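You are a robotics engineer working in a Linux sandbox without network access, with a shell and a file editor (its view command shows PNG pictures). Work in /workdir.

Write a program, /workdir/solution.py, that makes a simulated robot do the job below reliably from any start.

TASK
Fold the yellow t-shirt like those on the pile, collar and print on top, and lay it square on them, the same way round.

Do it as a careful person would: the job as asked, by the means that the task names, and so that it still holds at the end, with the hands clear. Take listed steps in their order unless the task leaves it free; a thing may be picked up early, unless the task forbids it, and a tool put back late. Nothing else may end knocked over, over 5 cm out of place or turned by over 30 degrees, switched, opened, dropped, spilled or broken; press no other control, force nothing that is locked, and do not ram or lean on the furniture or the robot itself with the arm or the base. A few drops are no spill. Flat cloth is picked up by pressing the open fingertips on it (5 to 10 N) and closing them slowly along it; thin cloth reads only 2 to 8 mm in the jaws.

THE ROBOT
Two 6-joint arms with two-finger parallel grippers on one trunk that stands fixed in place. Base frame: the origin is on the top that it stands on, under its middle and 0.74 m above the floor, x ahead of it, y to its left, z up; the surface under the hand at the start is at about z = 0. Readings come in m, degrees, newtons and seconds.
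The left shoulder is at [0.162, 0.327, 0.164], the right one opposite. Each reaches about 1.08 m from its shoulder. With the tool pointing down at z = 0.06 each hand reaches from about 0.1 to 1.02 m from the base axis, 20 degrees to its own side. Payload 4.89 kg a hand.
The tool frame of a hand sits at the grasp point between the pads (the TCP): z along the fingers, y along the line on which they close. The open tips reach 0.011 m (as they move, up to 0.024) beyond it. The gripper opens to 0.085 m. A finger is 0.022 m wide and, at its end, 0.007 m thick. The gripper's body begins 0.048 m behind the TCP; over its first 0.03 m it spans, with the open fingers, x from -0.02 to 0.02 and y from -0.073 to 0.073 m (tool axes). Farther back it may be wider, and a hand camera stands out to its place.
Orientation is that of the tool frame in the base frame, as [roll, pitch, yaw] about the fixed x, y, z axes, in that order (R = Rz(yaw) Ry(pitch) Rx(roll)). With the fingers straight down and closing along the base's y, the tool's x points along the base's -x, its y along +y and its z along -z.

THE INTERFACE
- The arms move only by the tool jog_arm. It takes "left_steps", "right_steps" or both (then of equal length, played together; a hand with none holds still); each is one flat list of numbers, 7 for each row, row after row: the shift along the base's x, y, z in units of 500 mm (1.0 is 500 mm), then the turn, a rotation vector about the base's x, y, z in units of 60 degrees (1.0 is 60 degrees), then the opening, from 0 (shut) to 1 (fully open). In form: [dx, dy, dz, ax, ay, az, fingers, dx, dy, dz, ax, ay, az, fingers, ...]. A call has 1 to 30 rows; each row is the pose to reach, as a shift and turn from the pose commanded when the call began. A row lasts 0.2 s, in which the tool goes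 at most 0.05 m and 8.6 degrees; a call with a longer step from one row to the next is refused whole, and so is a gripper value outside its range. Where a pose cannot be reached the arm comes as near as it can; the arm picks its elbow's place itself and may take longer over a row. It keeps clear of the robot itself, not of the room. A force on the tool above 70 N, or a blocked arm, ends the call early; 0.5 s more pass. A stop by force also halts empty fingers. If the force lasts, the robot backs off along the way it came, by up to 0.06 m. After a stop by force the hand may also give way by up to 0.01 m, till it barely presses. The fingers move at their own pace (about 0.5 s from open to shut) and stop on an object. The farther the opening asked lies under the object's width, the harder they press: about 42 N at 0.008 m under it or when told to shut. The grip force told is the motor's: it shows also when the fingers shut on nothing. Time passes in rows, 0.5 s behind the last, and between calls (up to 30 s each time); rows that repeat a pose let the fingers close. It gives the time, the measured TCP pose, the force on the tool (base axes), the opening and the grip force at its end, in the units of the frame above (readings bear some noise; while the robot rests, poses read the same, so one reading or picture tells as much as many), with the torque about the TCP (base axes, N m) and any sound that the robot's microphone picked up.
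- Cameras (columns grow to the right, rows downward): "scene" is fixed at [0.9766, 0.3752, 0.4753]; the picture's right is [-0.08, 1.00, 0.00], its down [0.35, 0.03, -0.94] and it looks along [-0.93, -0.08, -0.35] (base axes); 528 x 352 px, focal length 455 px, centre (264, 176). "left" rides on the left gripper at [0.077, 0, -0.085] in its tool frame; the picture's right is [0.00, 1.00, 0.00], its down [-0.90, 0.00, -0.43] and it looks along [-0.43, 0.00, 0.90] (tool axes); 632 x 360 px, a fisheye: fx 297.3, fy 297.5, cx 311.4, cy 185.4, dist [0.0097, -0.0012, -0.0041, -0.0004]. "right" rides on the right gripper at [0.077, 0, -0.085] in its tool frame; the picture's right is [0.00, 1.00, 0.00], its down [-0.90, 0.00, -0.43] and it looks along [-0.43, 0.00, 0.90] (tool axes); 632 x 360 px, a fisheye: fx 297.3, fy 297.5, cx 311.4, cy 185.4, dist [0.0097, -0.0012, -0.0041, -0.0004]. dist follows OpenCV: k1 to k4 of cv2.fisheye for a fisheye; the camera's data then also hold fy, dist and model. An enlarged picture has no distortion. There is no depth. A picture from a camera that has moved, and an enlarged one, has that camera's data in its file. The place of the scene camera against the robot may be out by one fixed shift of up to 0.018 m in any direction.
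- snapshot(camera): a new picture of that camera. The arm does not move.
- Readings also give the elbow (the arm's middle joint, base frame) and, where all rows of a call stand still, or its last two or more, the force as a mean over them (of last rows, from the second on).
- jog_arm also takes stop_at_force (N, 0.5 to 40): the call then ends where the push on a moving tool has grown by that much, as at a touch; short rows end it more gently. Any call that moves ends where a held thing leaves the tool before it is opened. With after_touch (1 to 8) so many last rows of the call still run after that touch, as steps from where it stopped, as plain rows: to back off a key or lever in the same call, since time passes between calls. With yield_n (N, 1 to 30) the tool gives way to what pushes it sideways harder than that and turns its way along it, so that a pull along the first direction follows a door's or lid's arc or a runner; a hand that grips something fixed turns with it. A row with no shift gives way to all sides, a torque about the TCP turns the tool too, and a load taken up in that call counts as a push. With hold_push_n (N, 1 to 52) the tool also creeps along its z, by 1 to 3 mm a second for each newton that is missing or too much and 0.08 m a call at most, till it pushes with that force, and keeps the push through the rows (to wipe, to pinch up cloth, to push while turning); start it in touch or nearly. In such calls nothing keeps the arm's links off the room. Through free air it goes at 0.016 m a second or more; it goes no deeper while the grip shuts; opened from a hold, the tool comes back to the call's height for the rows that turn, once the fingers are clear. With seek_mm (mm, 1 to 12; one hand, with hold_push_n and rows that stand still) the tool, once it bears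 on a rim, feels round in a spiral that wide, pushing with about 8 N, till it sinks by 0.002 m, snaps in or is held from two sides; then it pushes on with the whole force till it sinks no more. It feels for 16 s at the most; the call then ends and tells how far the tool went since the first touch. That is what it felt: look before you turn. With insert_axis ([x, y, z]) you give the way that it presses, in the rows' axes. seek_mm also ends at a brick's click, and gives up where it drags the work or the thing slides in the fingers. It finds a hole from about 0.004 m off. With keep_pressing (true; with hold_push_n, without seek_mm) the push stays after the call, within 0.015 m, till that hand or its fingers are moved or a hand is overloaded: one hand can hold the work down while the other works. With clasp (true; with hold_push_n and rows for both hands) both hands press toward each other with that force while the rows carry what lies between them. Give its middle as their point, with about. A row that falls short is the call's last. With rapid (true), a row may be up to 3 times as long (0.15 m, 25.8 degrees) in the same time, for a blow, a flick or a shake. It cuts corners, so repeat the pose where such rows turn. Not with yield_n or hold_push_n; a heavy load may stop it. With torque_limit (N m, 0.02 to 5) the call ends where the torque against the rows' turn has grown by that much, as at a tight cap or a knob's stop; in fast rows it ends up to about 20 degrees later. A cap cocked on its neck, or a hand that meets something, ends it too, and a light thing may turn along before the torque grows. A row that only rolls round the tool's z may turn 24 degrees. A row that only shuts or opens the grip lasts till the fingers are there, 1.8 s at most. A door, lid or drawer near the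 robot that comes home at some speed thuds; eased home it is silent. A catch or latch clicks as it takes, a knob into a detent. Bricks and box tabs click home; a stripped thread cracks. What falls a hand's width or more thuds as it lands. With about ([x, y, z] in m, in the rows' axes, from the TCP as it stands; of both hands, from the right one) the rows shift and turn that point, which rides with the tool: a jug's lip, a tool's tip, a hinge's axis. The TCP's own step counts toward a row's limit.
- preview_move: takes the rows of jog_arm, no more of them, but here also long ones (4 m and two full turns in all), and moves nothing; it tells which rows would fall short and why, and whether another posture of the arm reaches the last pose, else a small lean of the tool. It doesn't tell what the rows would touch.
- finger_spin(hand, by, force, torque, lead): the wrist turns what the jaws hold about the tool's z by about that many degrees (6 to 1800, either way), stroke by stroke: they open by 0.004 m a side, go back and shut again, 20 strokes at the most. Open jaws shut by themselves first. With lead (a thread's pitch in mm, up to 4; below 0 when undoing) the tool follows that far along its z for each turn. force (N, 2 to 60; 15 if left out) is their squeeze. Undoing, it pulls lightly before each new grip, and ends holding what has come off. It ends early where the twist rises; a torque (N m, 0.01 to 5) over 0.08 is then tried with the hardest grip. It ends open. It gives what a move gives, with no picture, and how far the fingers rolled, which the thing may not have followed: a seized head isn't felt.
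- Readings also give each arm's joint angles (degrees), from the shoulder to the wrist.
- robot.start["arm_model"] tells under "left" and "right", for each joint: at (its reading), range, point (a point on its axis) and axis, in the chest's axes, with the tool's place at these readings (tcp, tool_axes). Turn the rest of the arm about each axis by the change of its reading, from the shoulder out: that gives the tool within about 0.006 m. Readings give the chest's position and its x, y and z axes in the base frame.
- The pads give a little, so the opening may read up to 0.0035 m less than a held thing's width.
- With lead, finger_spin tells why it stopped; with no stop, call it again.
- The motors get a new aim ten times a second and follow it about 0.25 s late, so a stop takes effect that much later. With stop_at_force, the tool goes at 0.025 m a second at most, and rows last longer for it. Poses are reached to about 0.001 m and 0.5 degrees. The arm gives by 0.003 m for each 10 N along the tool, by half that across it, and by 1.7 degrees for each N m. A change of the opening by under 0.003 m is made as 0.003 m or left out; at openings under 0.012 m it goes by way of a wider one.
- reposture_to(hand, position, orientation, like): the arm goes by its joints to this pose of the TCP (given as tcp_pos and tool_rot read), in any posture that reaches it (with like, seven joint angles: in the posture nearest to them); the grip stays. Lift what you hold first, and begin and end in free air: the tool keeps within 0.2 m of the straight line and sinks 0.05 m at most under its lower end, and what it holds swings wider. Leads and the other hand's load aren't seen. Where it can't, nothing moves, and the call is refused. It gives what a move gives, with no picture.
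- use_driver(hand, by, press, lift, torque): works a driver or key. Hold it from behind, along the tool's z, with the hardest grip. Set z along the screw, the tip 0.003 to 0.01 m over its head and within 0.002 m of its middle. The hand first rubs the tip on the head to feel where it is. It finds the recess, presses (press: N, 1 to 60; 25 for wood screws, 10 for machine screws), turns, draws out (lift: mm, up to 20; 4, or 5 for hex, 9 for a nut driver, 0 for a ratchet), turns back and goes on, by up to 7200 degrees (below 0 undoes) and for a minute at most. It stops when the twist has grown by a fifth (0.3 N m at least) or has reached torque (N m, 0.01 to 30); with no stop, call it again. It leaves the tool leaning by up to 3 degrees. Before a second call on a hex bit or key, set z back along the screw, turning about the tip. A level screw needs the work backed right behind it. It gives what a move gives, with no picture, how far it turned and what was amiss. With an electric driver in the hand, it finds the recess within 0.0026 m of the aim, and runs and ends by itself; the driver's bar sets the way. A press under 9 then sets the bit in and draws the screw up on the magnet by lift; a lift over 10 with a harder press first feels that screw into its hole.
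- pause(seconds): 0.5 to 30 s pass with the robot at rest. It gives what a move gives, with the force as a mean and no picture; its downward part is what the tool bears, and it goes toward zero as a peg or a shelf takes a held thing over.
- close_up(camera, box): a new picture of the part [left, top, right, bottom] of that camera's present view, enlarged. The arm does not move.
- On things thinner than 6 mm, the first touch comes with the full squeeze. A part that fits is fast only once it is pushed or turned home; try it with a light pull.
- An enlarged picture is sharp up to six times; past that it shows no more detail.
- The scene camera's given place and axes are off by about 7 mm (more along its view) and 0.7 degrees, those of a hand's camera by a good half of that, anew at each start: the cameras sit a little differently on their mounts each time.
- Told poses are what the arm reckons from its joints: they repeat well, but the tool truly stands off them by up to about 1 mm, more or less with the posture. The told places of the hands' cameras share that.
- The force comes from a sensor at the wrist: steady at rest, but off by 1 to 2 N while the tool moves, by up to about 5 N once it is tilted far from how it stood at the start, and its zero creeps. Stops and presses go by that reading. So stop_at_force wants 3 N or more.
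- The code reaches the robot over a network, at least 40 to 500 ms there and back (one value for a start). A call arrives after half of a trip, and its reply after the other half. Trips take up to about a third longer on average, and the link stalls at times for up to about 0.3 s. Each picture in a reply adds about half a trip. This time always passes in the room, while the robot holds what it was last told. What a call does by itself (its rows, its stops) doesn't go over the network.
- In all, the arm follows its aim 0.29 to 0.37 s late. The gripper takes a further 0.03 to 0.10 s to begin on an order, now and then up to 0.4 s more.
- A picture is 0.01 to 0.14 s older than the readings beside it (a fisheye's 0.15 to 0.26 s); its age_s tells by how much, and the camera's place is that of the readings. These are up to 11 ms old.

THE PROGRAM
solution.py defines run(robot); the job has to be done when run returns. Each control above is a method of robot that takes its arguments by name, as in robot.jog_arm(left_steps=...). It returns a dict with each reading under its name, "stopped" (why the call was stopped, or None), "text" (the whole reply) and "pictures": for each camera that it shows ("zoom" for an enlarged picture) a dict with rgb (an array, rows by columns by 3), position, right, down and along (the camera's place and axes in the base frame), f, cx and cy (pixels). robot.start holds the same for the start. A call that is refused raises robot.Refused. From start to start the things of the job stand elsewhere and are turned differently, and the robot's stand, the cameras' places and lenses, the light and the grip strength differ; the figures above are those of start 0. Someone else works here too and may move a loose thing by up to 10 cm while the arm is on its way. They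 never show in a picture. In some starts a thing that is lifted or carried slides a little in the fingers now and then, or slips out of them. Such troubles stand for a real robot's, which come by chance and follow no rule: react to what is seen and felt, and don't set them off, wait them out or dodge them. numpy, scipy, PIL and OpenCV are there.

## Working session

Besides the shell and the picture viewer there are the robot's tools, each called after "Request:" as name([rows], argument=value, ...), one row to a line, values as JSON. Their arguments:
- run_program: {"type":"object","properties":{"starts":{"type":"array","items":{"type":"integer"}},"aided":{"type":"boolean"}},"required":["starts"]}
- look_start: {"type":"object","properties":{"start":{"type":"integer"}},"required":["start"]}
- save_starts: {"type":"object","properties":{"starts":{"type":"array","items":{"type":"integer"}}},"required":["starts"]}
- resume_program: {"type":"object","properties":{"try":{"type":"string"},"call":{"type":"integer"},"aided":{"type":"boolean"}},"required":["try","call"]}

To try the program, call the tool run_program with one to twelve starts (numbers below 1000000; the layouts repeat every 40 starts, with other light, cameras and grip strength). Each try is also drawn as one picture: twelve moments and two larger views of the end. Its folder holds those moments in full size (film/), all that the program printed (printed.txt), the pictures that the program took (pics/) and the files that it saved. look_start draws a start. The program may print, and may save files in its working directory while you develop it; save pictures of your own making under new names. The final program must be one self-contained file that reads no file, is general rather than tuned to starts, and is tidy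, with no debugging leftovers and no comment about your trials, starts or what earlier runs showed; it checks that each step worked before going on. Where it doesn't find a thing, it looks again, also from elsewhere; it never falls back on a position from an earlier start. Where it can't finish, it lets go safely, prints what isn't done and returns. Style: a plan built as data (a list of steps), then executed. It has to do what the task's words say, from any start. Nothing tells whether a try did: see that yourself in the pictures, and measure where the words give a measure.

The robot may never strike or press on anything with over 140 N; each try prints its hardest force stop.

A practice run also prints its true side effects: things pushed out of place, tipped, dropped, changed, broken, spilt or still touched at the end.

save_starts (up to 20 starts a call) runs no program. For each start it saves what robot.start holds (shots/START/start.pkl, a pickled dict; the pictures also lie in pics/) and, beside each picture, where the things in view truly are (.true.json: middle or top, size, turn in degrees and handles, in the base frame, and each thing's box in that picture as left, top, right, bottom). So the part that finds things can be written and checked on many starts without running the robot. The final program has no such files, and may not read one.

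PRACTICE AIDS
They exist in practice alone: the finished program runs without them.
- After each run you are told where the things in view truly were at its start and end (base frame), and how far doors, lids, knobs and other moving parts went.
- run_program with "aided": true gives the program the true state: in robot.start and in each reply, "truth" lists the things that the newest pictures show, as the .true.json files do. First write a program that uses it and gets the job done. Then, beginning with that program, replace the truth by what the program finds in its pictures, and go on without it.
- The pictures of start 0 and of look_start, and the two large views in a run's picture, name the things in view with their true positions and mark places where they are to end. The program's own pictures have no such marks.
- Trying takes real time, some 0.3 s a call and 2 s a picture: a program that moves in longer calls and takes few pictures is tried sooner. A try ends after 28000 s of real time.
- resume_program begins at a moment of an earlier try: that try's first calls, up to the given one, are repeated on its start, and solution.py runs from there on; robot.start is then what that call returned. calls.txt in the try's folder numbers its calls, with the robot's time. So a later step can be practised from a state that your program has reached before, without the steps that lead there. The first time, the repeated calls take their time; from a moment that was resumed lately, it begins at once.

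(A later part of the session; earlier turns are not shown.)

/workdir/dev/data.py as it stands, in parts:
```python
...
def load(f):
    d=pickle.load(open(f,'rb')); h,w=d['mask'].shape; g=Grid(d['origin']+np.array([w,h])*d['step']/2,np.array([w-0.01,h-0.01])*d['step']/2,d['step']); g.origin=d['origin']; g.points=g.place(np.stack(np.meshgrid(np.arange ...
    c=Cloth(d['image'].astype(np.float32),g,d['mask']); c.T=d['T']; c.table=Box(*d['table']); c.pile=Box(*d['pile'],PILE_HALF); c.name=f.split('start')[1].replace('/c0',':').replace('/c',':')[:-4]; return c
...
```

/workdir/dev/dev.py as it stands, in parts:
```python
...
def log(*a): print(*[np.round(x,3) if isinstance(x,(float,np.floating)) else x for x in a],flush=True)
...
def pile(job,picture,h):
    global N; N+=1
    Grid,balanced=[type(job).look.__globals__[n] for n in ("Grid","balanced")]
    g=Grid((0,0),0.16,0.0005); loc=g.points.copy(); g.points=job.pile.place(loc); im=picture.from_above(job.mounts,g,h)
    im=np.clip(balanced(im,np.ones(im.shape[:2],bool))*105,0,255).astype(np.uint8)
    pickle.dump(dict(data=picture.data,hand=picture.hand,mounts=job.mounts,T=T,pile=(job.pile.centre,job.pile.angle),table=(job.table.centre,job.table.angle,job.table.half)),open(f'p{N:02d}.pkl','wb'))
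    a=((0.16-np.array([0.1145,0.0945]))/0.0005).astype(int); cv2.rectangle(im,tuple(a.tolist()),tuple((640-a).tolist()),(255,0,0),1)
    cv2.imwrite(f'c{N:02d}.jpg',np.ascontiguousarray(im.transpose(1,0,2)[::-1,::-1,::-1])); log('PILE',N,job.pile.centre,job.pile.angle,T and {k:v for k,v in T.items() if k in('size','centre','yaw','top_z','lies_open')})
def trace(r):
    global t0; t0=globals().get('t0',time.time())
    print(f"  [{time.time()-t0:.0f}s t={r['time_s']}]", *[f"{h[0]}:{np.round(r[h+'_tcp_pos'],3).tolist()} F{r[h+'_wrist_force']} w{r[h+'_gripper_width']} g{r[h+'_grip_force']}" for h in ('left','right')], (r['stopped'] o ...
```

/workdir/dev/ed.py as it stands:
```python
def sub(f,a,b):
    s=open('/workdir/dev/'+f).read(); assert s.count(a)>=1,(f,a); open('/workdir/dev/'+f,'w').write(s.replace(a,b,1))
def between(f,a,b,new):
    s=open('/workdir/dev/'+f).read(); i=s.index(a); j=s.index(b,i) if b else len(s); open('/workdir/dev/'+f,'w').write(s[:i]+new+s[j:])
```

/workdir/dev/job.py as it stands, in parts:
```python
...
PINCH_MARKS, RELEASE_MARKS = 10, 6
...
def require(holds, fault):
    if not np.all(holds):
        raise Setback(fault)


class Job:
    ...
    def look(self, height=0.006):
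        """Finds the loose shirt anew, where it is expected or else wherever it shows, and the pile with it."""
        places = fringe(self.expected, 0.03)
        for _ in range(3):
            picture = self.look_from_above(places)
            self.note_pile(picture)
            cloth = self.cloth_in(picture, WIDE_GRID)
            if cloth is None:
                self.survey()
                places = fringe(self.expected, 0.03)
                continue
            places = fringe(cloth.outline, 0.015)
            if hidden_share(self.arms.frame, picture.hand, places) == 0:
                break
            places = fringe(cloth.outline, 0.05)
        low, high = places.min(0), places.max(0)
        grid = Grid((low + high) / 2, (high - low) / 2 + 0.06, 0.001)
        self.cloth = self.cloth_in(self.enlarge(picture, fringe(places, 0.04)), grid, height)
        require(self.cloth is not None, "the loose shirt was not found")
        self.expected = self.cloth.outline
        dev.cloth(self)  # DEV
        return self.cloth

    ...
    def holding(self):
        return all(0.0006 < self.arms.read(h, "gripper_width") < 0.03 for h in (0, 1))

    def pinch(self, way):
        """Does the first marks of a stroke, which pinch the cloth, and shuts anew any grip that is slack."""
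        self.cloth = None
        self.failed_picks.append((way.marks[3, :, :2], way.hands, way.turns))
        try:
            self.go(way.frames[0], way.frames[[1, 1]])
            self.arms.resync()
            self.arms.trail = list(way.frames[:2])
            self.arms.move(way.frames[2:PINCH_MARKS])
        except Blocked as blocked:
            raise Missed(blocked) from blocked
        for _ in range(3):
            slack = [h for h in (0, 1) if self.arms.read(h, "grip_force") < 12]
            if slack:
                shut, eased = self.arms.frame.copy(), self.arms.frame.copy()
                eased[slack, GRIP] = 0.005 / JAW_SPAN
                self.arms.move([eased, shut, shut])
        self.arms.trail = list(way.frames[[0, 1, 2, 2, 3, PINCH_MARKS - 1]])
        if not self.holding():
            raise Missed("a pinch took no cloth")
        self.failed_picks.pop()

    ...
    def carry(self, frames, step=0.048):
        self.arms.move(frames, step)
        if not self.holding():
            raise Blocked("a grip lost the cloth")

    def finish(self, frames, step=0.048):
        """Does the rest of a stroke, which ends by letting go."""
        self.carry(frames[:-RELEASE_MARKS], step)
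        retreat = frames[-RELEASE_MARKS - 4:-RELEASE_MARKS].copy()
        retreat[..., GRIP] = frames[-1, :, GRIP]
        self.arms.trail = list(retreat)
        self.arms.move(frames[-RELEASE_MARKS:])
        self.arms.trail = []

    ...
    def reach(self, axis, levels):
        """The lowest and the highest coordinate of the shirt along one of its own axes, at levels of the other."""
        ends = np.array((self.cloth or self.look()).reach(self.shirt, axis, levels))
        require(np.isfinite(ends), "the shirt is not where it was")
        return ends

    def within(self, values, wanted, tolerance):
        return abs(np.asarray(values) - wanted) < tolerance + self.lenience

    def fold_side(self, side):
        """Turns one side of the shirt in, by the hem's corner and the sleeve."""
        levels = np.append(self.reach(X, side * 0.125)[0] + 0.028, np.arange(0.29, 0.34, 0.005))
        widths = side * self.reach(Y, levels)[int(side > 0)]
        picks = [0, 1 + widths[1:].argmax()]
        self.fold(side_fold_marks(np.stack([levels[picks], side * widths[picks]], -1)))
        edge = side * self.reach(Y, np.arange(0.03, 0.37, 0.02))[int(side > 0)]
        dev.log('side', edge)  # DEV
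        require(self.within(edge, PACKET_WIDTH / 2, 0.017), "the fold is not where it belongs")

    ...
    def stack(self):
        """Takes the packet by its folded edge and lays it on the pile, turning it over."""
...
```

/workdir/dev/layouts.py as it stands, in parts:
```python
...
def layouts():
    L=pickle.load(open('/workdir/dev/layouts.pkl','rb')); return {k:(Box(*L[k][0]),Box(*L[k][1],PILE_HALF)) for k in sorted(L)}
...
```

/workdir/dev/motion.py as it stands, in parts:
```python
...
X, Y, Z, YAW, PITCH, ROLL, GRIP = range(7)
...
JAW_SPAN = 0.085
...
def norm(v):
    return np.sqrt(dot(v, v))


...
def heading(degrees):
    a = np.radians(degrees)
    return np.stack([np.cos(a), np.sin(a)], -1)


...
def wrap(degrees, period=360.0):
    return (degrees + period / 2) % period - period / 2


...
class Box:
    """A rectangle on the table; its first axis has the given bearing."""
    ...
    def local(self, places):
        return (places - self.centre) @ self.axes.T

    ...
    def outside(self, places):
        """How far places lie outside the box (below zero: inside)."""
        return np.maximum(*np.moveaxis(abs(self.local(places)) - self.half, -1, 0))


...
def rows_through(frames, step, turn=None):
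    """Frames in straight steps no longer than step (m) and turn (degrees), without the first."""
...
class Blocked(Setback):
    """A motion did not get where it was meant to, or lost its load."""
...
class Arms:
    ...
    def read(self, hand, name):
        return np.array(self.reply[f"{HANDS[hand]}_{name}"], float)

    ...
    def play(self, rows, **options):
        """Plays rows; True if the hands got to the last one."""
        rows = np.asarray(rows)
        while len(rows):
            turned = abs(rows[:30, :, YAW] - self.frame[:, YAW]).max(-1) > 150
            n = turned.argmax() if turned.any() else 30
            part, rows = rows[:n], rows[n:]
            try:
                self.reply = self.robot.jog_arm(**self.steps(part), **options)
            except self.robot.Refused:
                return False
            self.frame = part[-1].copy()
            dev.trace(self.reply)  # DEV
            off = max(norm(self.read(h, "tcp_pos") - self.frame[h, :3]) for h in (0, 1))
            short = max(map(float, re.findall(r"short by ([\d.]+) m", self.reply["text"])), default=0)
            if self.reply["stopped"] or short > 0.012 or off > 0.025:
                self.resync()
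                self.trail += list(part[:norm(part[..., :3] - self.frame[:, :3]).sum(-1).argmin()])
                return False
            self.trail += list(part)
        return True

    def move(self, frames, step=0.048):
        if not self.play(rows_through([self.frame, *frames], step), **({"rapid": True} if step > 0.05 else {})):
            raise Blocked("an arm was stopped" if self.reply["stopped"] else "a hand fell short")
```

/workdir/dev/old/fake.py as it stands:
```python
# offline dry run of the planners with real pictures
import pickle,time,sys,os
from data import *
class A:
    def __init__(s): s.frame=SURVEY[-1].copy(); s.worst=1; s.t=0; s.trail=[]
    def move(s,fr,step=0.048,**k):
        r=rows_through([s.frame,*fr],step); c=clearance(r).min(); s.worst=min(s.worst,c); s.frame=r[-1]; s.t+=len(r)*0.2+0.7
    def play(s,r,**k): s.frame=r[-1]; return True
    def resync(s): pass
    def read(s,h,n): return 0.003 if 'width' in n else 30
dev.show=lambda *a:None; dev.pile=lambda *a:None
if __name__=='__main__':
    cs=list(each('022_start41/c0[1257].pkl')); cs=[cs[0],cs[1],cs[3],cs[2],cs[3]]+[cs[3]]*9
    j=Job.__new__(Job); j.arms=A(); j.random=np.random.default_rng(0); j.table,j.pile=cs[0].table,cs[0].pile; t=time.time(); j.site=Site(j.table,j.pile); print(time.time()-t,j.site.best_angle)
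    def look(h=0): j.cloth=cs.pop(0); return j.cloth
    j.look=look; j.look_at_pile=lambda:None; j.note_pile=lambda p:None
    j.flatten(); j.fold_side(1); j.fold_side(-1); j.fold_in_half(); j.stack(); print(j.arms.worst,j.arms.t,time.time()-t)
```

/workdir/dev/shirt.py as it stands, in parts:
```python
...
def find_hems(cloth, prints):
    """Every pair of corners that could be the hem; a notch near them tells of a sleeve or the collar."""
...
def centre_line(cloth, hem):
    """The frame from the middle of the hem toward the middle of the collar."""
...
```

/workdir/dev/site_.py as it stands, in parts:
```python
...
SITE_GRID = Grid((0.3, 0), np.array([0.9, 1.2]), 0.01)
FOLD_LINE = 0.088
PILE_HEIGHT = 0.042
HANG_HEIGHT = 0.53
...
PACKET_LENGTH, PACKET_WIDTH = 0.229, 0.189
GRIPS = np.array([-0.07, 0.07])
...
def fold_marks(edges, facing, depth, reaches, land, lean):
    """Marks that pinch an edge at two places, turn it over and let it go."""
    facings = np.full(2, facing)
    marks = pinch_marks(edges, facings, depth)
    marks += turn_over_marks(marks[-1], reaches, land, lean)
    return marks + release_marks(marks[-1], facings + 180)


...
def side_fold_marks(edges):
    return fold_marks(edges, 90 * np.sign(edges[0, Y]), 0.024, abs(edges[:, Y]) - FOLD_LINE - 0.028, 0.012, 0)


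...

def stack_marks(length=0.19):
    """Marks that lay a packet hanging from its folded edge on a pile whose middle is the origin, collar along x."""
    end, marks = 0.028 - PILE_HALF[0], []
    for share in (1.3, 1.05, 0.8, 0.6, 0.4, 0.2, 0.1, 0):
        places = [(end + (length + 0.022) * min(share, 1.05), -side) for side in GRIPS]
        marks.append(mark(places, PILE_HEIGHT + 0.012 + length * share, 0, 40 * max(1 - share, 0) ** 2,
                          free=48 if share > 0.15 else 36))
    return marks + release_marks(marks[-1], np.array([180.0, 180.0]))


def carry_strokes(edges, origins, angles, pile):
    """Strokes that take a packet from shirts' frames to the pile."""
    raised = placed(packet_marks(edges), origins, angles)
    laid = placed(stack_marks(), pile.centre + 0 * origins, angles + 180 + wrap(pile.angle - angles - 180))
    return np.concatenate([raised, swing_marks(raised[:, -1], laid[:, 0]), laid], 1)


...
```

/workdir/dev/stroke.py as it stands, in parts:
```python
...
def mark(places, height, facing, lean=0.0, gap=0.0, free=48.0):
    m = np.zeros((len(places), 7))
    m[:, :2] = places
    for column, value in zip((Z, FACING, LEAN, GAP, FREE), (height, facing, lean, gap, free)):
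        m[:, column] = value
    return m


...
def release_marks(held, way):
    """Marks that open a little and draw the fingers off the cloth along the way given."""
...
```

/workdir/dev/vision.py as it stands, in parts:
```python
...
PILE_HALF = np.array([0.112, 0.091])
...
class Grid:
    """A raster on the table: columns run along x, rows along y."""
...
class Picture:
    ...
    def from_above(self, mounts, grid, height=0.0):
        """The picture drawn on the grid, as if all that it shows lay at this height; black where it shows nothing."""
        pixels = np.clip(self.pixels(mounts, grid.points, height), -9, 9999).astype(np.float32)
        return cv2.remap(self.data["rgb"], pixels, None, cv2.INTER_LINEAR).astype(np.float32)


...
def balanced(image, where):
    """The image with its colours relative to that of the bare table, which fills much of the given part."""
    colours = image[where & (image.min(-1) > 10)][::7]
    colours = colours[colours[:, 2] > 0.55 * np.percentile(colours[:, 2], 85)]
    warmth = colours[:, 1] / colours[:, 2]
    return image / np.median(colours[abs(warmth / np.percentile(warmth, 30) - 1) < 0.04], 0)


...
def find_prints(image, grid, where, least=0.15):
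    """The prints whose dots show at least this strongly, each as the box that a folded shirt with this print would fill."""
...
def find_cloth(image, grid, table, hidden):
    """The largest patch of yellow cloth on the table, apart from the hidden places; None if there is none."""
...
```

```bash
cd /workdir; cat dev/t14.py; echo ------; cat dev/fake.py; cat dev/fakeall.sh; python3 -c "
import pickle,numpy as np
np.set_printoptions(precision=3,suppress=True)
L=pickle.load(open('dev/layouts.pkl','rb'))
for k,v in L.items(): print(k,v)" | cut -c1-220; ls shots | tr '\n' ' '
```

```text
from layouts import *
import sys,time
import site_
L=layouts()
for k in map(int,sys.argv[1:]):
    tb,pile=L[k]
    class S(Site):
        def folding_ways(s,o,a):
            st=folding_strokes(o[None],np.array([a]),s.pile); w=[best_way(x[0],s.table) for x in st]
            print('   ',o,a,[x and (round(float(x.cost),1),x.hands) for x in w], 'rough carry',[round(float(rough_cost(st[3][0],*c,tb)),1) for c in choices(st[3][0])])
            return list(takewhile(bool,w))
    t=time.time()
    try:
        s=S(tb,pile); print(k,'hands',s.hands,s.known['fold',0.16],time.time()-t,'pile',pile.centre,pile.angle)
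    except Setback as e: print(k,e,'pile',pile.centre,pile.angle)
------
# offline kinematic dry run of the whole job with a made-up shirt
import pickle,time,sys,os,io,contextlib
import job as J
from layouts import *
class A:
    def __init__(s,tb): s.frame=SURVEY[-1].copy(); s.worst=1; s.t=0; s.trail=[]; s.tb=tb; s.over=0
    def move(s,fr,step=0.048,**k):
        r=rows_through([s.frame,*fr],step); s.worst=min(s.worst,clearance(r).min()); s.over=max(s.over,overreach(*arm_links(r)[:2],s.tb).max()); s.frame=r[-1]; s.t+=len(r)*0.2+0.7
    def play(s,r,**k):
        s.frame=r[min(len(r)-1,5)]; return len(r)<6
    def resync(s): pass
    def read(s,h,n): return 0.003 if 'width' in n else 30
dev.show=lambda *a:None; dev.pile=lambda *a:None
G=Grid((0.3,0),np.array([0.6,0.7]),0.002)
def full(p): p=np.array(p); return np.concatenate([p,p[::-1]*(1,-1)])
SH=np.array([(0,0.159),(0.23,0.162),(0.26,0.186),(0.3,0.21),(0.34,0.182),(0.38,0.133),(0.425,0.05)])
class F(Job):
    def __init__(s,tb,pile,seed):
        s.arms=A(tb); s.random=np.random.default_rng(0); s.r=np.random.default_rng(seed); s.table,s.pile=tb,pile; s.site=Site(tb,pile); s.steps=[]; s.lays=[]; s.failed_picks=[]; s.lenience=0; s.stacked=None
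        s.state(Box(s.site.middle-(0.1,0),0,(0,0)),np.array([(-0.03,0.02),(0.05,0.11),(0.15,0.1),(0.2,-0.02),(0.18,-0.12),(0.05,-0.08)]),False)
    def state(s,fr,poly,up): s.fr,s.poly,s.up=fr,poly,up
    def look(s,h=0.0):
        m=np.zeros(G.points.shape[:2],np.uint8); cv2.fillPoly(m,[np.rint((s.fr.place(s.poly)-G.origin)/G.step).astype(np.int32)],1)
        s.cloth=Cloth(None,G,m>0); J.find_prints=lambda *a:[Box(s.fr.place((0.305,0)),s.fr.angle,PILE_HALF)] if s.up else []
        s.go(*(lambda f:(f,[f]))(viewpoint(fringe(s.cloth.outline,0.03),s.arms.frame,s.table)[1])); return s.cloth
    def look_at_pile(s): return None
    def note_pile(s,p): return True
    def spread(s,g,w,a):
        aim,place,held=Job.spread(s,g,w,a); c=held[:,:2].mean(0); flip=held[0,LEAN]>0; ang=held[0,FACING]-(0 if flip else 180); s.steps.append(aim.name[:3]+'F'*int(flip)+f'{wrap(ang):.0f}')
        s.lays.append(s.expected); ang+=s.r.normal()*3; up=s.up^flip
        if aim.name=='unravel':
            a2=ang+s.r.choice([0,180])+s.r.uniform(-45,45); s.state(Box(c+0.19*heading(ang)-0.19*heading(a2),a2,(0,0)),full(SH*(0.9,0.9)),bool(s.r.random()<0.5))
        elif aim.name=='untwist': s.state(Box(c+0.34*heading(ang),ang+180,(0,0)),full(SH*(0.85,1)),up)
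        else: s.state(Box(c-0.01*heading(ang),ang,(0,0)),full(SH*(0.7 if aim.name=='turn' else 1,1)),up)
        return aim,place,held
    def fold(s,marks):
        Job.fold(s,marks); p=s.poly.copy(); facing=marks[0][0,FACING]
        if facing==180: p[:,0]=p[:,0].clip(0.205)
        else: p[:,1]=np.sign(facing)*np.minimum(np.sign(facing)*p[:,1],0.094)
        s.poly=p
if __name__=='__main__':
    seed=int(sys.argv[1]); ims=[]
    for k,(tb,pile) in layouts().items():
        if sys.argv[2:] and str(k) not in sys.argv[2:]: continue
        t=time.time(); log=[]; dev.log=lambda *a:log.append(a); res='ok'
        try: j=F(tb,pile,seed+k); ts=time.time()-t
        except Setback as e: print(k,e); continue
        try: j.flatten(); j.fold_side(1); j.fold_side(-1); j.fold_in_half(); j.stack()
        except Setback as e: res=str(e)
        print(k,res,' '.join(j.steps),f'least {j.site.least_cost:.1f} room {j.arms.worst:.3f} over {j.arms.over:.3f} t {j.arms.t:.0f} cpu {ts:.0f}/{time.time()-t:.0f}','lay',[round(float(a[a.index("cost") +1]),1) for a in [[x if isinstance(x,(str,float)) else 0 for x in a] for a in log if a[0]=='lay']],'fold',[round(float(a[1]),1) for a in log if a[0] in('fold','stack')],*[a for a in log if a[0]=='BLOCKED'],flush=True)
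        im,px=canvas(k,tb,pile,170)
        for i,e in enumerate(j.lays): n=len(e)//2; cv2.polylines(im,[px(np.concatenate([e[:n],e[n:][::-1]]))],True,[(200,200,0),(0,160,0),(200,0,200),(255,0,0)][i%4] if i<len(j.lays)-1 else (0,0,255),1)
        cv2.imwrite(f'/tmp/f{k:02d}.png',im)
#!/bin/bash
cd /workdir/dev; s=$1; shift; L=(${@:-1 2 3 4 5 6 7 8 9 10 11 12 13 14 15 16 17 18 19 20 21 22 23 24 25 26 27 28 30 31 32 33 34 35 36 37 38}); A=(); B=()
for i in ${!L[@]}; do if ((i%2)); then A+=(${L[i]}); else B+=(${L[i]}); fi; done
rm -f /tmp/f??.png; export OMP_NUM_THREADS=1 OPENBLAS_NUM_THREADS=1
python3 fake.py $s ${A[@]} > /tmp/fa.txt 2>&1 & python3 fake.py $s ${B[@]} > /tmp/fb.txt 2>&1; wait; sort -n /tmp/fa.txt /tmp/fb.txt
python3 -c "
from layouts import *
sheet([cv2.imread(f) for f in sorted(glob.glob('/tmp/f??.png'))],7)"
11 ((array([ 0.312, -0.07 ]), np.float64(0.0), array([0.358, 0.624])), (array([0.381, 0.296]), np.float64(-177.7438825643223)))
12 ((array([ 0.21 , -0.072]), np.float64(0.0), array([0.356, 0.622])), (array([0.383, 0.263]), np.float64(-146.149850739469)))
13 ((array([ 0.208, -0.118]), np.float64(0.0), array([0.358, 0.624])), (array([0.295, 0.236]), np.float64(179.94641099259172)))
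14 ((array([ 0.262, -0.02 ]), np.float64(0.0), array([0.356, 0.622])), (array([0.338, 0.264]), np.float64(146.17472112948457)))
1 ((array([ 0.26 , -0.018]), np.float64(89.5), array([0.622, 0.358])), (array([0.332, 0.318]), np.float64(-148.03615801790704)))
3 ((array([ 0.208, -0.07 ]), np.float64(0.0), array([0.358, 0.624])), (array([0.316, 0.289]), np.float64(-150.0)))
4 ((array([ 0.262, -0.02 ]), np.float64(0.0), array([0.356, 0.622])), (array([0.377, 0.312]), np.float64(-174.45526973208064)))
6 ((array([ 0.31, -0.12]), np.float64(0.0), array([0.356, 0.622])), (array([0.457, 0.189]), np.float64(-149.15263917484617)))
7 ((array([ 0.308, -0.07 ]), np.float64(0.0), array([0.358, 0.624])), (array([0.479, 0.31 ]), np.float64(-148.43648256831852)))
8 ((array([ 0.312, -0.12 ]), np.float64(0.0), array([0.354, 0.622])), (array([0.34 , 0.261]), np.float64(156.00628445524552)))
9 ((array([0.29, 0.07]), np.float64(0.0), array([0.356, 0.624])), (array([ 0.265, -0.201]), np.float64(-4.786146779423461)))
10 ((array([ 0.258, -0.022]), np.float64(0.0), array([0.36 , 0.624])), (array([0.322, 0.278]), np.float64(157.2853216962872)))
5 ((array([ 0.26, -0.12]), np.float64(0.0), array([0.358, 0.622])), (array([0.332, 0.265]), np.float64(170.0641007283104)))
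15 ((array([ 0.314, -0.12 ]), np.float64(0.0), array([0.356, 0.622])), (array([0.436, 0.257]), np.float64(-156.4990098815939)))
16 ((array([ 0.26, -0.12]), np.float64(0.0), array([0.358, 0.622])), (array([0.421, 0.249]), np.float64(-167.81991752865088)))
17 ((array([ 0.31, -0.07]), np.float64(0.0), array([0.356, 0.624])), (array([0.387, 0.312]), np.float64(-152.43832055949792)))
18 ((array([ 0.21, -0.07]), np.float64(0.0), array([0.356, 0.624])), (array([0.379, 0.286]), np.float64(-150.6800427683337)))
20 ((array([ 0.26, -0.07]), np.float64(0.0), array([0.358, 0.624])), (array([0.385, 0.232]), np.float64(-163.0736491105206)))
26 ((array([ 0.31, -0.12]), np.float64(0.0), array([0.356, 0.622])), (array([0.463, 0.225]), np.float64(-155.4890607478979)))
27 ((array([ 0.16, -0.02]), np.float64(0.0), array([0.358, 0.622])), (array([0.306, 0.302]), np.float64(165.57464142968593)))
31 ((array([ 0.208, -0.07 ]), np.float64(0.0), array([0.358, 0.624])), (array([0.262, 0.262]), np.float64(-163.14529661943902)))
32 ((array([ 0.262, -0.02 ]), np.float64(0.0), array([0.356, 0.622])), (array([0.328, 0.258]), np.float64(-178.21251845055588)))
33 ((array([ 0.258, -0.018]), np.float64(0.0), array([0.356, 0.62 ])), (array([0.309, 0.36 ]), np.float64(169.61381970704315)))
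34 ((array([ 0.26 , -0.022]), np.float64(0.0), array([0.358, 0.624])), (array([0.32 , 0.238]), np.float64(173.70349059150385)))
35 ((array([ 0.262, -0.12 ]), np.float64(0.0), array([0.356, 0.622])), (array([0.324, 0.265]), np.float64(169.7726004084484)))
36 ((array([ 0.313, -0.071]), np.float64(0.5), array([0.358, 0.624])), (array([0.473, 0.211]), np.float64(-177.6194036241543)))
37 ((array([ 0.31, -0.07]), np.float64(0.0), array([0.356, 0.624])), (array([0.448, 0.293]), np.float64(159.21540843070272)))
38 ((array([ 0.26 , -0.022]), np.float64(0.0), array([0.358, 0.624])), (array([0.305, 0.316]), np.float64(161.62886742324542)))
19 ((array([ 0.266, -0.184]), np.float64(45.0), array([0.356, 0.624])), (array([0.152, 0.184]), np.float64(-152.3049843338497)))
2 ((array([0.098, 0.016]), np.float64(45.0), array([0.622, 0.356])), (array([0.424, 0.145]), np.float64(143.32632915152072)))
21 ((array([0.151, 0.063]), np.float64(45.5), array([0.751, 0.358])), (array([0.509, 0.402]), np.float64(169.91802534880162)))
22 ((array([ 0.16, -0.12]), np.float64(0.0), array([0.358, 0.622])), (array([0.196, 0.168]), np.float64(-178.00058733049934)))
23 ((array([0.096, 0.011]), np.float64(45.0), array([0.626, 0.358])), (array([0.48 , 0.165]), np.float64(158.39540968649197)))
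24 ((array([ 0.16 , -0.018]), np.float64(0.0), array([0.358, 0.624])), (array([0.304, 0.353]), np.float64(-170.0)))
25 ((array([ 0.26, -0.12]), np.float64(0.0), array([0.358, 0.622])), (array([0.287, 0.242]), np.float64(177.70174165418268)))
28 ((array([ 0.262, -0.122]), np.float64(0.0), array([0.356, 0.624])), (array([0.322, 0.136]), np.float64(173.32868846343092)))
30 ((array([0.114, 0.029]), np.float64(45.0), array([0.701, 0.358])), (array([0.469, 0.143]), np.float64(136.5037865367978)))
0 1 10 11 12 13 14 15 16 17 18 19 2 20 21 22 23 24 25 26 27 28 29 3 30 31 32 33 34 35 36 37 38 39 4 5 6 7 8 9 
```

```bash
cd /workdir/dev; python3 - <<'EOF'
from ed import *
sub('site_.py','FOLD_LINE = 0.088\n','''# The side folds run closer together at the hem, so that the flaps are wide enough there to stay shut.
FOLD_LINE = np.array([(0.028, 0.077), (0.3, 0.087)])
''')
sub('site_.py','''    return fold_marks(edges, 90 * np.sign(edges[0, Y]), 0.024, abs(edges[:, Y]) - FOLD_LINE - 0.028, 0.012, 0)''',
'''    return fold_marks(edges, 90 * np.sign(edges[0, Y]), 0.024, abs(edges[:, Y]) - FOLD_LINE[:, Y] - 0.028, 0.012, 0)''')
between('site_.py','def stack_marks','def carry_strokes','''def stack_marks(length=0.2):
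    """Marks that lay a packet hanging from its folded edge on a pile whose middle is the origin, collar along x."""
    def at(along, height, lean=0.0):
        places = [(0.105 - 0.193 * along, -side) for side in GRIPS]
        return mark(places, PILE_HEIGHT + height, 0, min(lean, 40), free=48 if height > 0.04 else 36)
    marks = [at(0, length + 0.06), at(0, length + 0.01)]
    for along, up in abs(heading(np.arange(75, -1, -15))) ** 1.67:
        marks.append(at(along, 0.012 + (length - 0.012) * up, np.degrees(np.arctan2(along, up))))
    return marks + release_marks(marks[-1], np.array([180.0, 180.0]))


''')
between('motion.py','    def play(','@@@','') if False else None
s=open('motion.py').read(); i=s.index('    def move(')
s=s[:i]+'''    def move(self, frames, step=0.048, leeway=0.0):
        """Goes through the frames, and goes on where a hand falls short of its way by no more than the leeway."""
        while len(frames):
            rows = rows_through([self.frame, *frames], step)
            if self.play(rows, **({"rapid": True} if step > 0.05 else {})):
                return
            off = norm(rows[..., :3] - self.frame[:, :3]).max(-1)
            if self.reply["stopped"] or off.min() >= leeway:
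                raise Blocked("an arm was stopped" if self.reply["stopped"] else "a hand fell short")
            frames = rows[off.argmin() + 1:]
'''
s=s.replace('''            if self.reply["stopped"] or short > 0.012 or off > 0.025:''','''            if short: dev.log('SHORT', [l for l in self.reply["text"].split('\\n') if 'short by' in l])  # DEV
            if self.reply["stopped"] or short > 0.012 or off > 0.025:''')
open('motion.py','w').write(s)
sub('job.py','''        self.arms.move(frames, step)
        if not self.holding():''','''        self.arms.move(frames, step, leeway=0.025)
        if not self.holding():''')
sub('job.py','''        self.arms.move(frames[-RELEASE_MARKS:])''','''        self.arms.move(frames[-RELEASE_MARKS:], leeway=0.025)''')
between('job.py','''        for _ in range(3):
            slack''','''        self.arms.trail = list(way.frames[[0, 1, 2, 2''','''        slack = [h for h in (0, 1) if self.arms.read(h, "grip_force") < 12]
        if slack:
            shut, eased = self.arms.frame.copy(), self.arms.frame.copy()
            eased[slack, GRIP] = 0.005 / JAW_SPAN
            self.arms.move([eased, shut, shut])
''')
sub('job.py','''        edge = side * self.reach(Y, np.arange(0.03, 0.37, 0.02))[int(side > 0)]
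''','''        levels = np.arange(0.03, 0.37, 0.02)
        edge = side * self.reach(Y, levels)[int(side > 0)]
''')
sub('job.py','''self.within(edge, PACKET_WIDTH / 2, 0.017)''','''self.within(edge, np.interp(levels, *FOLD_LINE.T) + 0.005, 0.016)''')
EOF
cat ed.py; cat t23.py | head -30
cat > t25.py <<'EOF'
from data import *
import sys
ims=[]
for d in sorted(glob.glob('/workdir/runs/'+sys.argv[1]+'_*')):
  for f in sorted(glob.glob(d+'/p[0-9]*.pkl')):
    p=pickle.load(open(f,'rb')); pile=Box(*p['pile'],PILE_HALF); tb=Box(*p['table']); pic=Picture(p['data'],p['hand'])
    if p['T'] and p['T']['top_z']<0.06 : continue
    grid=Grid(pile.centre,0.25,0.001)
    st=find_cloth(pic.from_above(p['mounts'],grid,0.055),grid,tb,pile.outside(grid.points)>0.12)
    pr=find_prints(balanced(pic.from_above(p['mounts'],grid,0.078),tb.outside(grid.points)<0),grid,st.mask)
    L=pile.local(st.outline); lv=np.arange(-0.09,0.085,0.005); lo,hi=st.reach(pile,1,lv); e=st.reach(pile,0,np.arange(-0.07,0.071,0.005))[0]
    def bulge(v): return v.max()-np.median(v)
    T=p['T']
    print(f.split('runs/')[1][:-4],L.min(0),L.max(0),'side',np.array([np.median(lo),np.median(hi)]),'bulge',np.array([bulge(-lo),bulge(hi),bulge(-e)]),'print',pr and (pile.local(pr[0].centre),round(wrap(pr[0].angle-pile.angle),1)),'hem',T and np.round(pile.local(np.array(T['own_corners'])[:2,:2]).ravel(),3),'neck',T and pile.local(np.array(T['neck'][:2])))
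EOF
python3 t25.py 029
```

```text
def sub(f,a,b):
    s=open('/workdir/dev/'+f).read(); assert s.count(a)>=1,(f,a); open('/workdir/dev/'+f,'w').write(s.replace(a,b,1))
def between(f,a,b,new):
    s=open('/workdir/dev/'+f).read(); i=s.index(a); j=s.index(b,i) if b else len(s); open('/workdir/dev/'+f,'w').write(s[:i]+new+s[j:])
from data import *
np.set_printoptions(precision=0,suppress=True,linewidth=200)
for f in sorted(glob.glob('/workdir/runs/02[3-9]_*/p[0-9]*.pkl')):
    d=pickle.load(open(f,'rb')); pile=Box(*d['pile'],PILE_HALF); tb=Box(*d['table']); P=Picture(d['data'],d['hand']); top=d['T'] is not None and d['T']['centre'][2]>0.04
    g=Grid(pile.centre,0.22,0.001); c=find_cloth(P.from_above(d['mounts'],g,0.055 if top else 0.03),g,tb,pile.outside(g.points)>0.06)
    pr=find_prints(balanced(P.from_above(d['mounts'],g,0.078 if top else 0.04),tb.outside(g.points)<0),g,c.mask); b=pr[0]
    L=pile.local(c.outline); print(f[14:],'TOP' if top else '   ',len(pr),pile.local(b.centre)*1000,round(wrap(b.angle-pile.angle),1),'ext',L.min(0)*1000,L.max(0)*1000,'sides',*(1000*np.median(c.reach(pile,Y,np.linspace(-0.08,0.06,8)),1)).round(),'ends',*(1000*np.median(c.reach(pile,X,np.linspace(-0.07,0.07,8)),1)).round(),'cam',pile.local(P.data['position'][:2])*1000)
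029_start521/p22 [-0.107 -0.106] [0.124 0.103] side [-0.095  0.099] bulge [0.01  0.005 0.001] print (array([ 0.018, -0.024]), np.float64(-2.5)) hem [ 0.076  0.085  0.079 -0.06 ] neck [ 0.108 -0.026]
029_start523/p11 [-0.107 -0.116] [0.127 0.096] side [-0.1    0.092] bulge [0.016 0.004 0.001] print (array([ 0.025, -0.016]), np.float64(-3.0)) hem [ 0.062  0.053  0.072 -0.091] neck [ 0.116 -0.015]
029_start525/p11 [-0.107 -0.095] [0.125 0.108] side [-0.093  0.099] bulge [0.002 0.009 0.002] print (array([0.032, 0.009]), np.float64(1.3)) hem [ 0.064  0.068  0.065 -0.068] neck [0.12  0.001]
029_start525/p23 [-0.108 -0.096] [0.121 0.105] side [-0.094  0.1  ] bulge [0.001 0.004 0.001] print (array([ 0.017, -0.015]), np.float64(-3.7)) hem [ 0.06   0.063  0.092 -0.064] neck [ 0.106 -0.021]
029_start527/p10 [-0.117 -0.093] [0.118 0.11 ] side [-0.087  0.104] bulge [0.006 0.006 0.003] print (array([0.008, 0.003]), np.float64(5.2)) hem [ 0.073  0.073  0.084 -0.054] neck [0.102 0.008]
029_start528/p10 [-0.114 -0.104] [0.113 0.094] side [-0.096  0.088] bulge [0.008 0.005 0.003] print (array([ 0.013, -0.005]), np.float64(-3.3)) hem [ 0.051  0.037  0.059 -0.052] neck [ 0.101 -0.015]
029_start530/p11 [-0.109 -0.108] [0.13  0.109] side [-0.101  0.097] bulge [0.007 0.012 0.001] print (array([ 0.028, -0.016]), np.float64(-3.5)) hem [ 0.088  0.084  0.079 -0.075] neck [ 0.122 -0.027]
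029_start531/p11 [-0.107 -0.101] [0.122 0.108] side [-0.096  0.101] bulge [0.006 0.008 0.001] print (array([ 0.019, -0.008]), np.float64(-0.5)) hem [ 0.077  0.091  0.076 -0.058] neck [ 0.115 -0.012]
029_start533/p10 [-0.116 -0.121] [0.124 0.097] side [-0.105  0.093] bulge [0.016 0.004 0.003] print (array([ 0.019, -0.007]), np.float64(1.3)) hem [ 0.065  0.057  0.065 -0.114] neck [ 0.113 -0.001]
029_start535/p10 [-0.105 -0.103] [0.131 0.115] side [-0.103  0.105] bulge [0.001 0.009 0.001] print (array([ 0.026, -0.012]), np.float64(-1.5)) hem [ 0.087  0.1    0.088 -0.081] neck [ 0.117 -0.019]
029_start539/p15 [-0.106 -0.117] [0.129 0.115] side [-0.109  0.101] bulge [0.008 0.014 0.002] print (array([ 0.021, -0.012]), np.float64(-3.2)) hem [ 0.063  0.112  0.054 -0.095] neck [ 0.119 -0.024]
029_start539/p27 [-0.111 -0.131] [0.123 0.097] side [-0.124  0.093] bulge [0.007 0.004 0.003] print (array([ 0.015, -0.034]), np.float64(-8.0)) hem [ 0.068  0.048  0.019 -0.1  ] neck [ 0.114 -0.046]
029_start539/p59 [-0.112 -0.106] [0.13  0.092] side [-0.104  0.09 ] bulge [0.002 0.002 0.001] print (array([0.023, 0.011]), np.float64(-2.8)) hem [ 0.058  0.036  0.004 -0.097] neck [ 0.123 -0.018]
029_start541/p10 [-0.113 -0.1  ] [0.119 0.103] side [-0.097  0.098] bulge [0.004 0.005 0.002] print (array([ 0.015, -0.001]), np.float64(3.3)) hem [ 0.087  0.046  0.07  -0.047] neck [0.11  0.006]
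029_start542/p26 [-0.11  -0.107] [0.122 0.109] side [-0.097  0.104] bulge [0.01  0.004 0.001] print (array([ 0.021, -0.006]), np.float64(-3.9)) hem [ 0.079  0.085  0.071 -0.054] neck [0.114 0.002]
```

```bash
cd /workdir/dev; python3 - <<'EOF'
from ed import *
between('job.py','''        local = Box(top.centre, self.pile.angle)''','''

# ---------------------------------------------------------------- the plan''','''        past_pile = abs(self.pile.local(stack.outline)).max(0) - (PACKET_LENGTH / 2, PACKET_WIDTH / 2)
        sides = abs(np.array(stack.reach(self.pile, Y, np.arange(-0.09, 0.085, 0.005))))
        dev.log('inspect', past_pile, sides.max(-1) - np.median(sides, -1), self.pile.local(top.centre), wrap(top.angle - self.pile.angle))  # DEV
        require(abs(wrap(top.angle - self.pile.angle)) < 10, "the shirt lies askew on the pile")
        require(self.within(self.pile.local(top.centre)[Y], 0, 0.025), "the print is off the middle of the pile")
        require(self.within(past_pile.clip(0), 0, 0.019), "the shirt lies past the pile's edge")
        require(self.within(sides.max(-1), np.median(sides, -1), 0.014), "a corner of the shirt sticks out")
''')
EOF
cat > t26.py <<'EOF'
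from data import *
import sys
for d in sorted(glob.glob('/workdir/runs/'+sys.argv[1]+'_*')):
    cs=sorted(glob.glob(d+'/c[0-9]*.pkl'))
    if len(cs)<4: continue
    flat,s1,s2,pk=[load(f) for f in cs[-4:]]
    hs=find_hems(flat,[])
    if not hs: continue
    sh=centre_line(flat,max(hs,key=lambda h:h.likeness)); nk=lambda c:round(float(sh.local(np.array(c.T['neck'][:2]))[1]),3) if c.T else None
    lv=(0.04,0.2,0.3,0.37)
    print(d[-3:],'neck',nk(flat),nk(s2),nk(pk),'strip',*np.array(s2.reach(sh,1,lv)),'hem',s2.T and sh.local(np.array(s2.T['own_corners'])[:2,:2])[:,1],'packet',*np.array(pk.reach(sh,1,(0.24,0.3,0.36))),'end',pk.reach(sh,0,(-0.07,0.07))[0])
EOF
python3 t26.py 029; sed -n '/def inspect/,/the plan/p' job.py
```

```text
521 neck 0.011 0.008 0.008 strip [-0.097 -0.092 -0.088 -0.089] [0.091 0.085 0.078 0.075] hem [-0.045  0.035] packet [-0.096 -0.101 -0.099] [0.084 0.083 0.084] end [0.207 0.209]
523 neck 0.0 -0.001 -0.001 strip [-0.093 -0.092 -0.091 -0.092] [0.094 0.089 0.087 0.085] hem [-0.053  0.039] packet [-0.095 -0.097 -0.095] [0.09  0.092 0.088] end [0.204 0.202]
525 neck 0.017 0.015 0.015 strip [-0.098 -0.095 -0.09  -0.091] [0.096 0.09  0.088 0.086] hem [-0.065  0.046] packet [-0.097 -0.096 -0.099] [0.096 0.092 0.089] end [0.211 0.212]
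527 neck 0.003 0.004 0.003 strip [-0.091 -0.09  -0.085 -0.083] [0.095 0.089 0.088 0.089] hem [-0.042  0.035] packet [-0.093 -0.092 -0.09 ] [0.09  0.092 0.092] end [0.21  0.207]
528 neck -0.002 -0.002 -0.0 strip [-0.093 -0.1   -0.1   -0.1  ] [0.089 0.09  0.087 0.095] hem [-0.037  0.038] packet [-0.1   -0.1   -0.099] [0.088 0.09  0.093] end [0.2   0.204]
530 neck 0.007 0.005 0.005 strip [-0.095 -0.091 -0.091 -0.091] [0.095 0.094 0.091 0.087] hem [-0.04   0.039] packet [-0.092 -0.094 -0.095] [0.091 0.088 0.087] end [0.203 0.203]
531 neck -0.012 -0.013 -0.011 strip [-0.059 -0.082 -0.092 -0.097] [0.12  0.103 0.091 0.082] hem [-0.006  0.062] packet [-0.088 -0.091 -0.093] [0.095 0.092 0.085] end [0.211 0.222]
533 neck 0.003 0.002 0.003 strip [-0.095 -0.098 -0.097 -0.094] [0.089 0.093 0.092 0.092] hem [-0.04   0.047] packet [-0.099 -0.1   -0.096] [0.09  0.09  0.091] end [0.207 0.209]
535 neck 0.007 0.006 0.006 strip [-0.095 -0.093 -0.093 -0.098] [0.096 0.097 0.099 0.092] hem [-0.045  0.05 ] packet [-0.096 -0.098 -0.101] [0.092 0.094 0.091] end [0.207 0.204]
539 neck 0.003 0.0 0.002 strip [-0.09  -0.098 -0.103 -0.098] [0.093 0.089 0.086 0.086] hem [-0.045  0.056] packet [-0.105 -0.104 -0.096] [0.088 0.091 0.091] end [0.198 0.199]
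541 neck -0.003 -0.002 -0.002 strip [-0.094 -0.094 -0.096 -0.097] [0.084 0.093 0.094 0.094] hem [-0.036  0.033] packet [-0.098 -0.098 -0.098] [0.092 0.092 0.091] end [0.208 0.202]
542 neck -0.006 -0.006 -0.006 strip [-0.088 -0.089 -0.087 -0.088] [0.094 0.102 0.1   0.098] hem [-0.044  0.031] packet [-0.091 -0.093 -0.092] [0.1   0.099 0.097] end [0.2   0.199]
    def inspect(self):
        """Checks that the print is on top, the right way round and in the middle, and that nothing sticks out."""
        picture, grid = self.look_at_pile(), Grid(self.pile.centre, 0.25, 0.001)
        dev.pile(self, picture, 0.06)  # DEV
        stack = find_cloth(picture.from_above(self.mounts, grid, 0.055), grid, self.table, self.pile.outside(grid.points) > 0.12)
        require(stack is not None, "the pile was not found")
        prints = find_prints(balanced(picture.from_above(self.mounts, grid, 0.078), self.table.outside(grid.points) < 0),
                             grid, stack.mask)
        require(len(prints) > 0, "the print is not on top")
        self.stacked = top = prints[0]
        past_pile = abs(self.pile.local(stack.outline)).max(0) - (PACKET_LENGTH / 2, PACKET_WIDTH / 2)
        sides = abs(np.array(stack.reach(self.pile, Y, np.arange(-0.09, 0.085, 0.005))))
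        dev.log('inspect', past_pile, sides.max(-1) - np.median(sides, -1), self.pile.local(top.centre), wrap(top.angle - self.pile.angle))  # DEV
        require(abs(wrap(top.angle - self.pile.angle)) < 10, "the shirt lies askew on the pile")
        require(self.within(self.pile.local(top.centre)[Y], 0, 0.025), "the print is off the middle of the pile")
        require(self.within(past_pile.clip(0), 0, 0.019), "the shirt lies past the pile's edge")
        require(self.within(sides.max(-1), np.median(sides, -1), 0.014), "a corner of the shirt sticks out")


# ---------------------------------------------------------------- the plan
```

```bash
cd /workdir/dev; python3 - <<'EOF'
from ed import *
sub('dev.py',"def trace(r):\n","CAP=400\ndef trace(r):\n    if r['time_s']>CAP and min(r['left_tcp_pos'][2],r['right_tcp_pos'][2])>0.3 and min(r['left_gripper_width'],r['right_gripper_width'])>0.07: raise RuntimeError('time cap')\n")
EOF
bash fakeall.sh 1 1 4 9 13 22 28; cd ..; python3 dev/build.py dev
```

```text
1 ok unrF-15 ope-8 unt98 folF-8 least 0.5 room 0.005 over 0.099 t 138 cpu 7/17 lay [0.9, 1.4, 1.9, 1.0] fold [0.0, 0.0, 0.1, 0.3]
4 ok unrF-15 ope-8 untF-82 fol0 least 0.4 room 0.014 over 0.066 t 136 cpu 6/15 lay [0.9, 1.4, 1.6, 1.1] fold [0.0, 0.0, 0.3, 0.2]
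9 ok unr-180 ope-180 untF-180 tur82 fol-172 least 1.1 room 0.012 over 0.034 t 155 cpu 8/21 lay [1.1, 2.2, 3.6, 0.8, 2.0] fold [0.0, 0.4, 0.1, 0.6]
13 ok unrF-22 opeF-22 unt98 folF-22 least 0.8 room 0.007 over 0.049 t 143 cpu 7/17 lay [1.4, 2.4, 2.4, 1.2] fold [0.0, 0.3, 0.1, 0.1]
22 ok unrF-22 unr-45 unrF52 opeF-22 untF-22 folF-22 fol-30 least 3.3 room -0.005 over 0.049 t 209 cpu 11/32 lay [5.2, 4.1, 3.2, 2.0, 2.2, 4.3, 4.1] fold [0.0, 0.9, 0.2, 0.1]
28 ok unr142 ope-15 unt172 turF-90 fol-8 least 2.2 room 0.013 over 0.042 t 161 cpu 12/24 lay [3.6, 2.5, 4.8, 1.0, 3.0] fold [0.0, 0.5, 0.3, 0.1]
1515 lines
```

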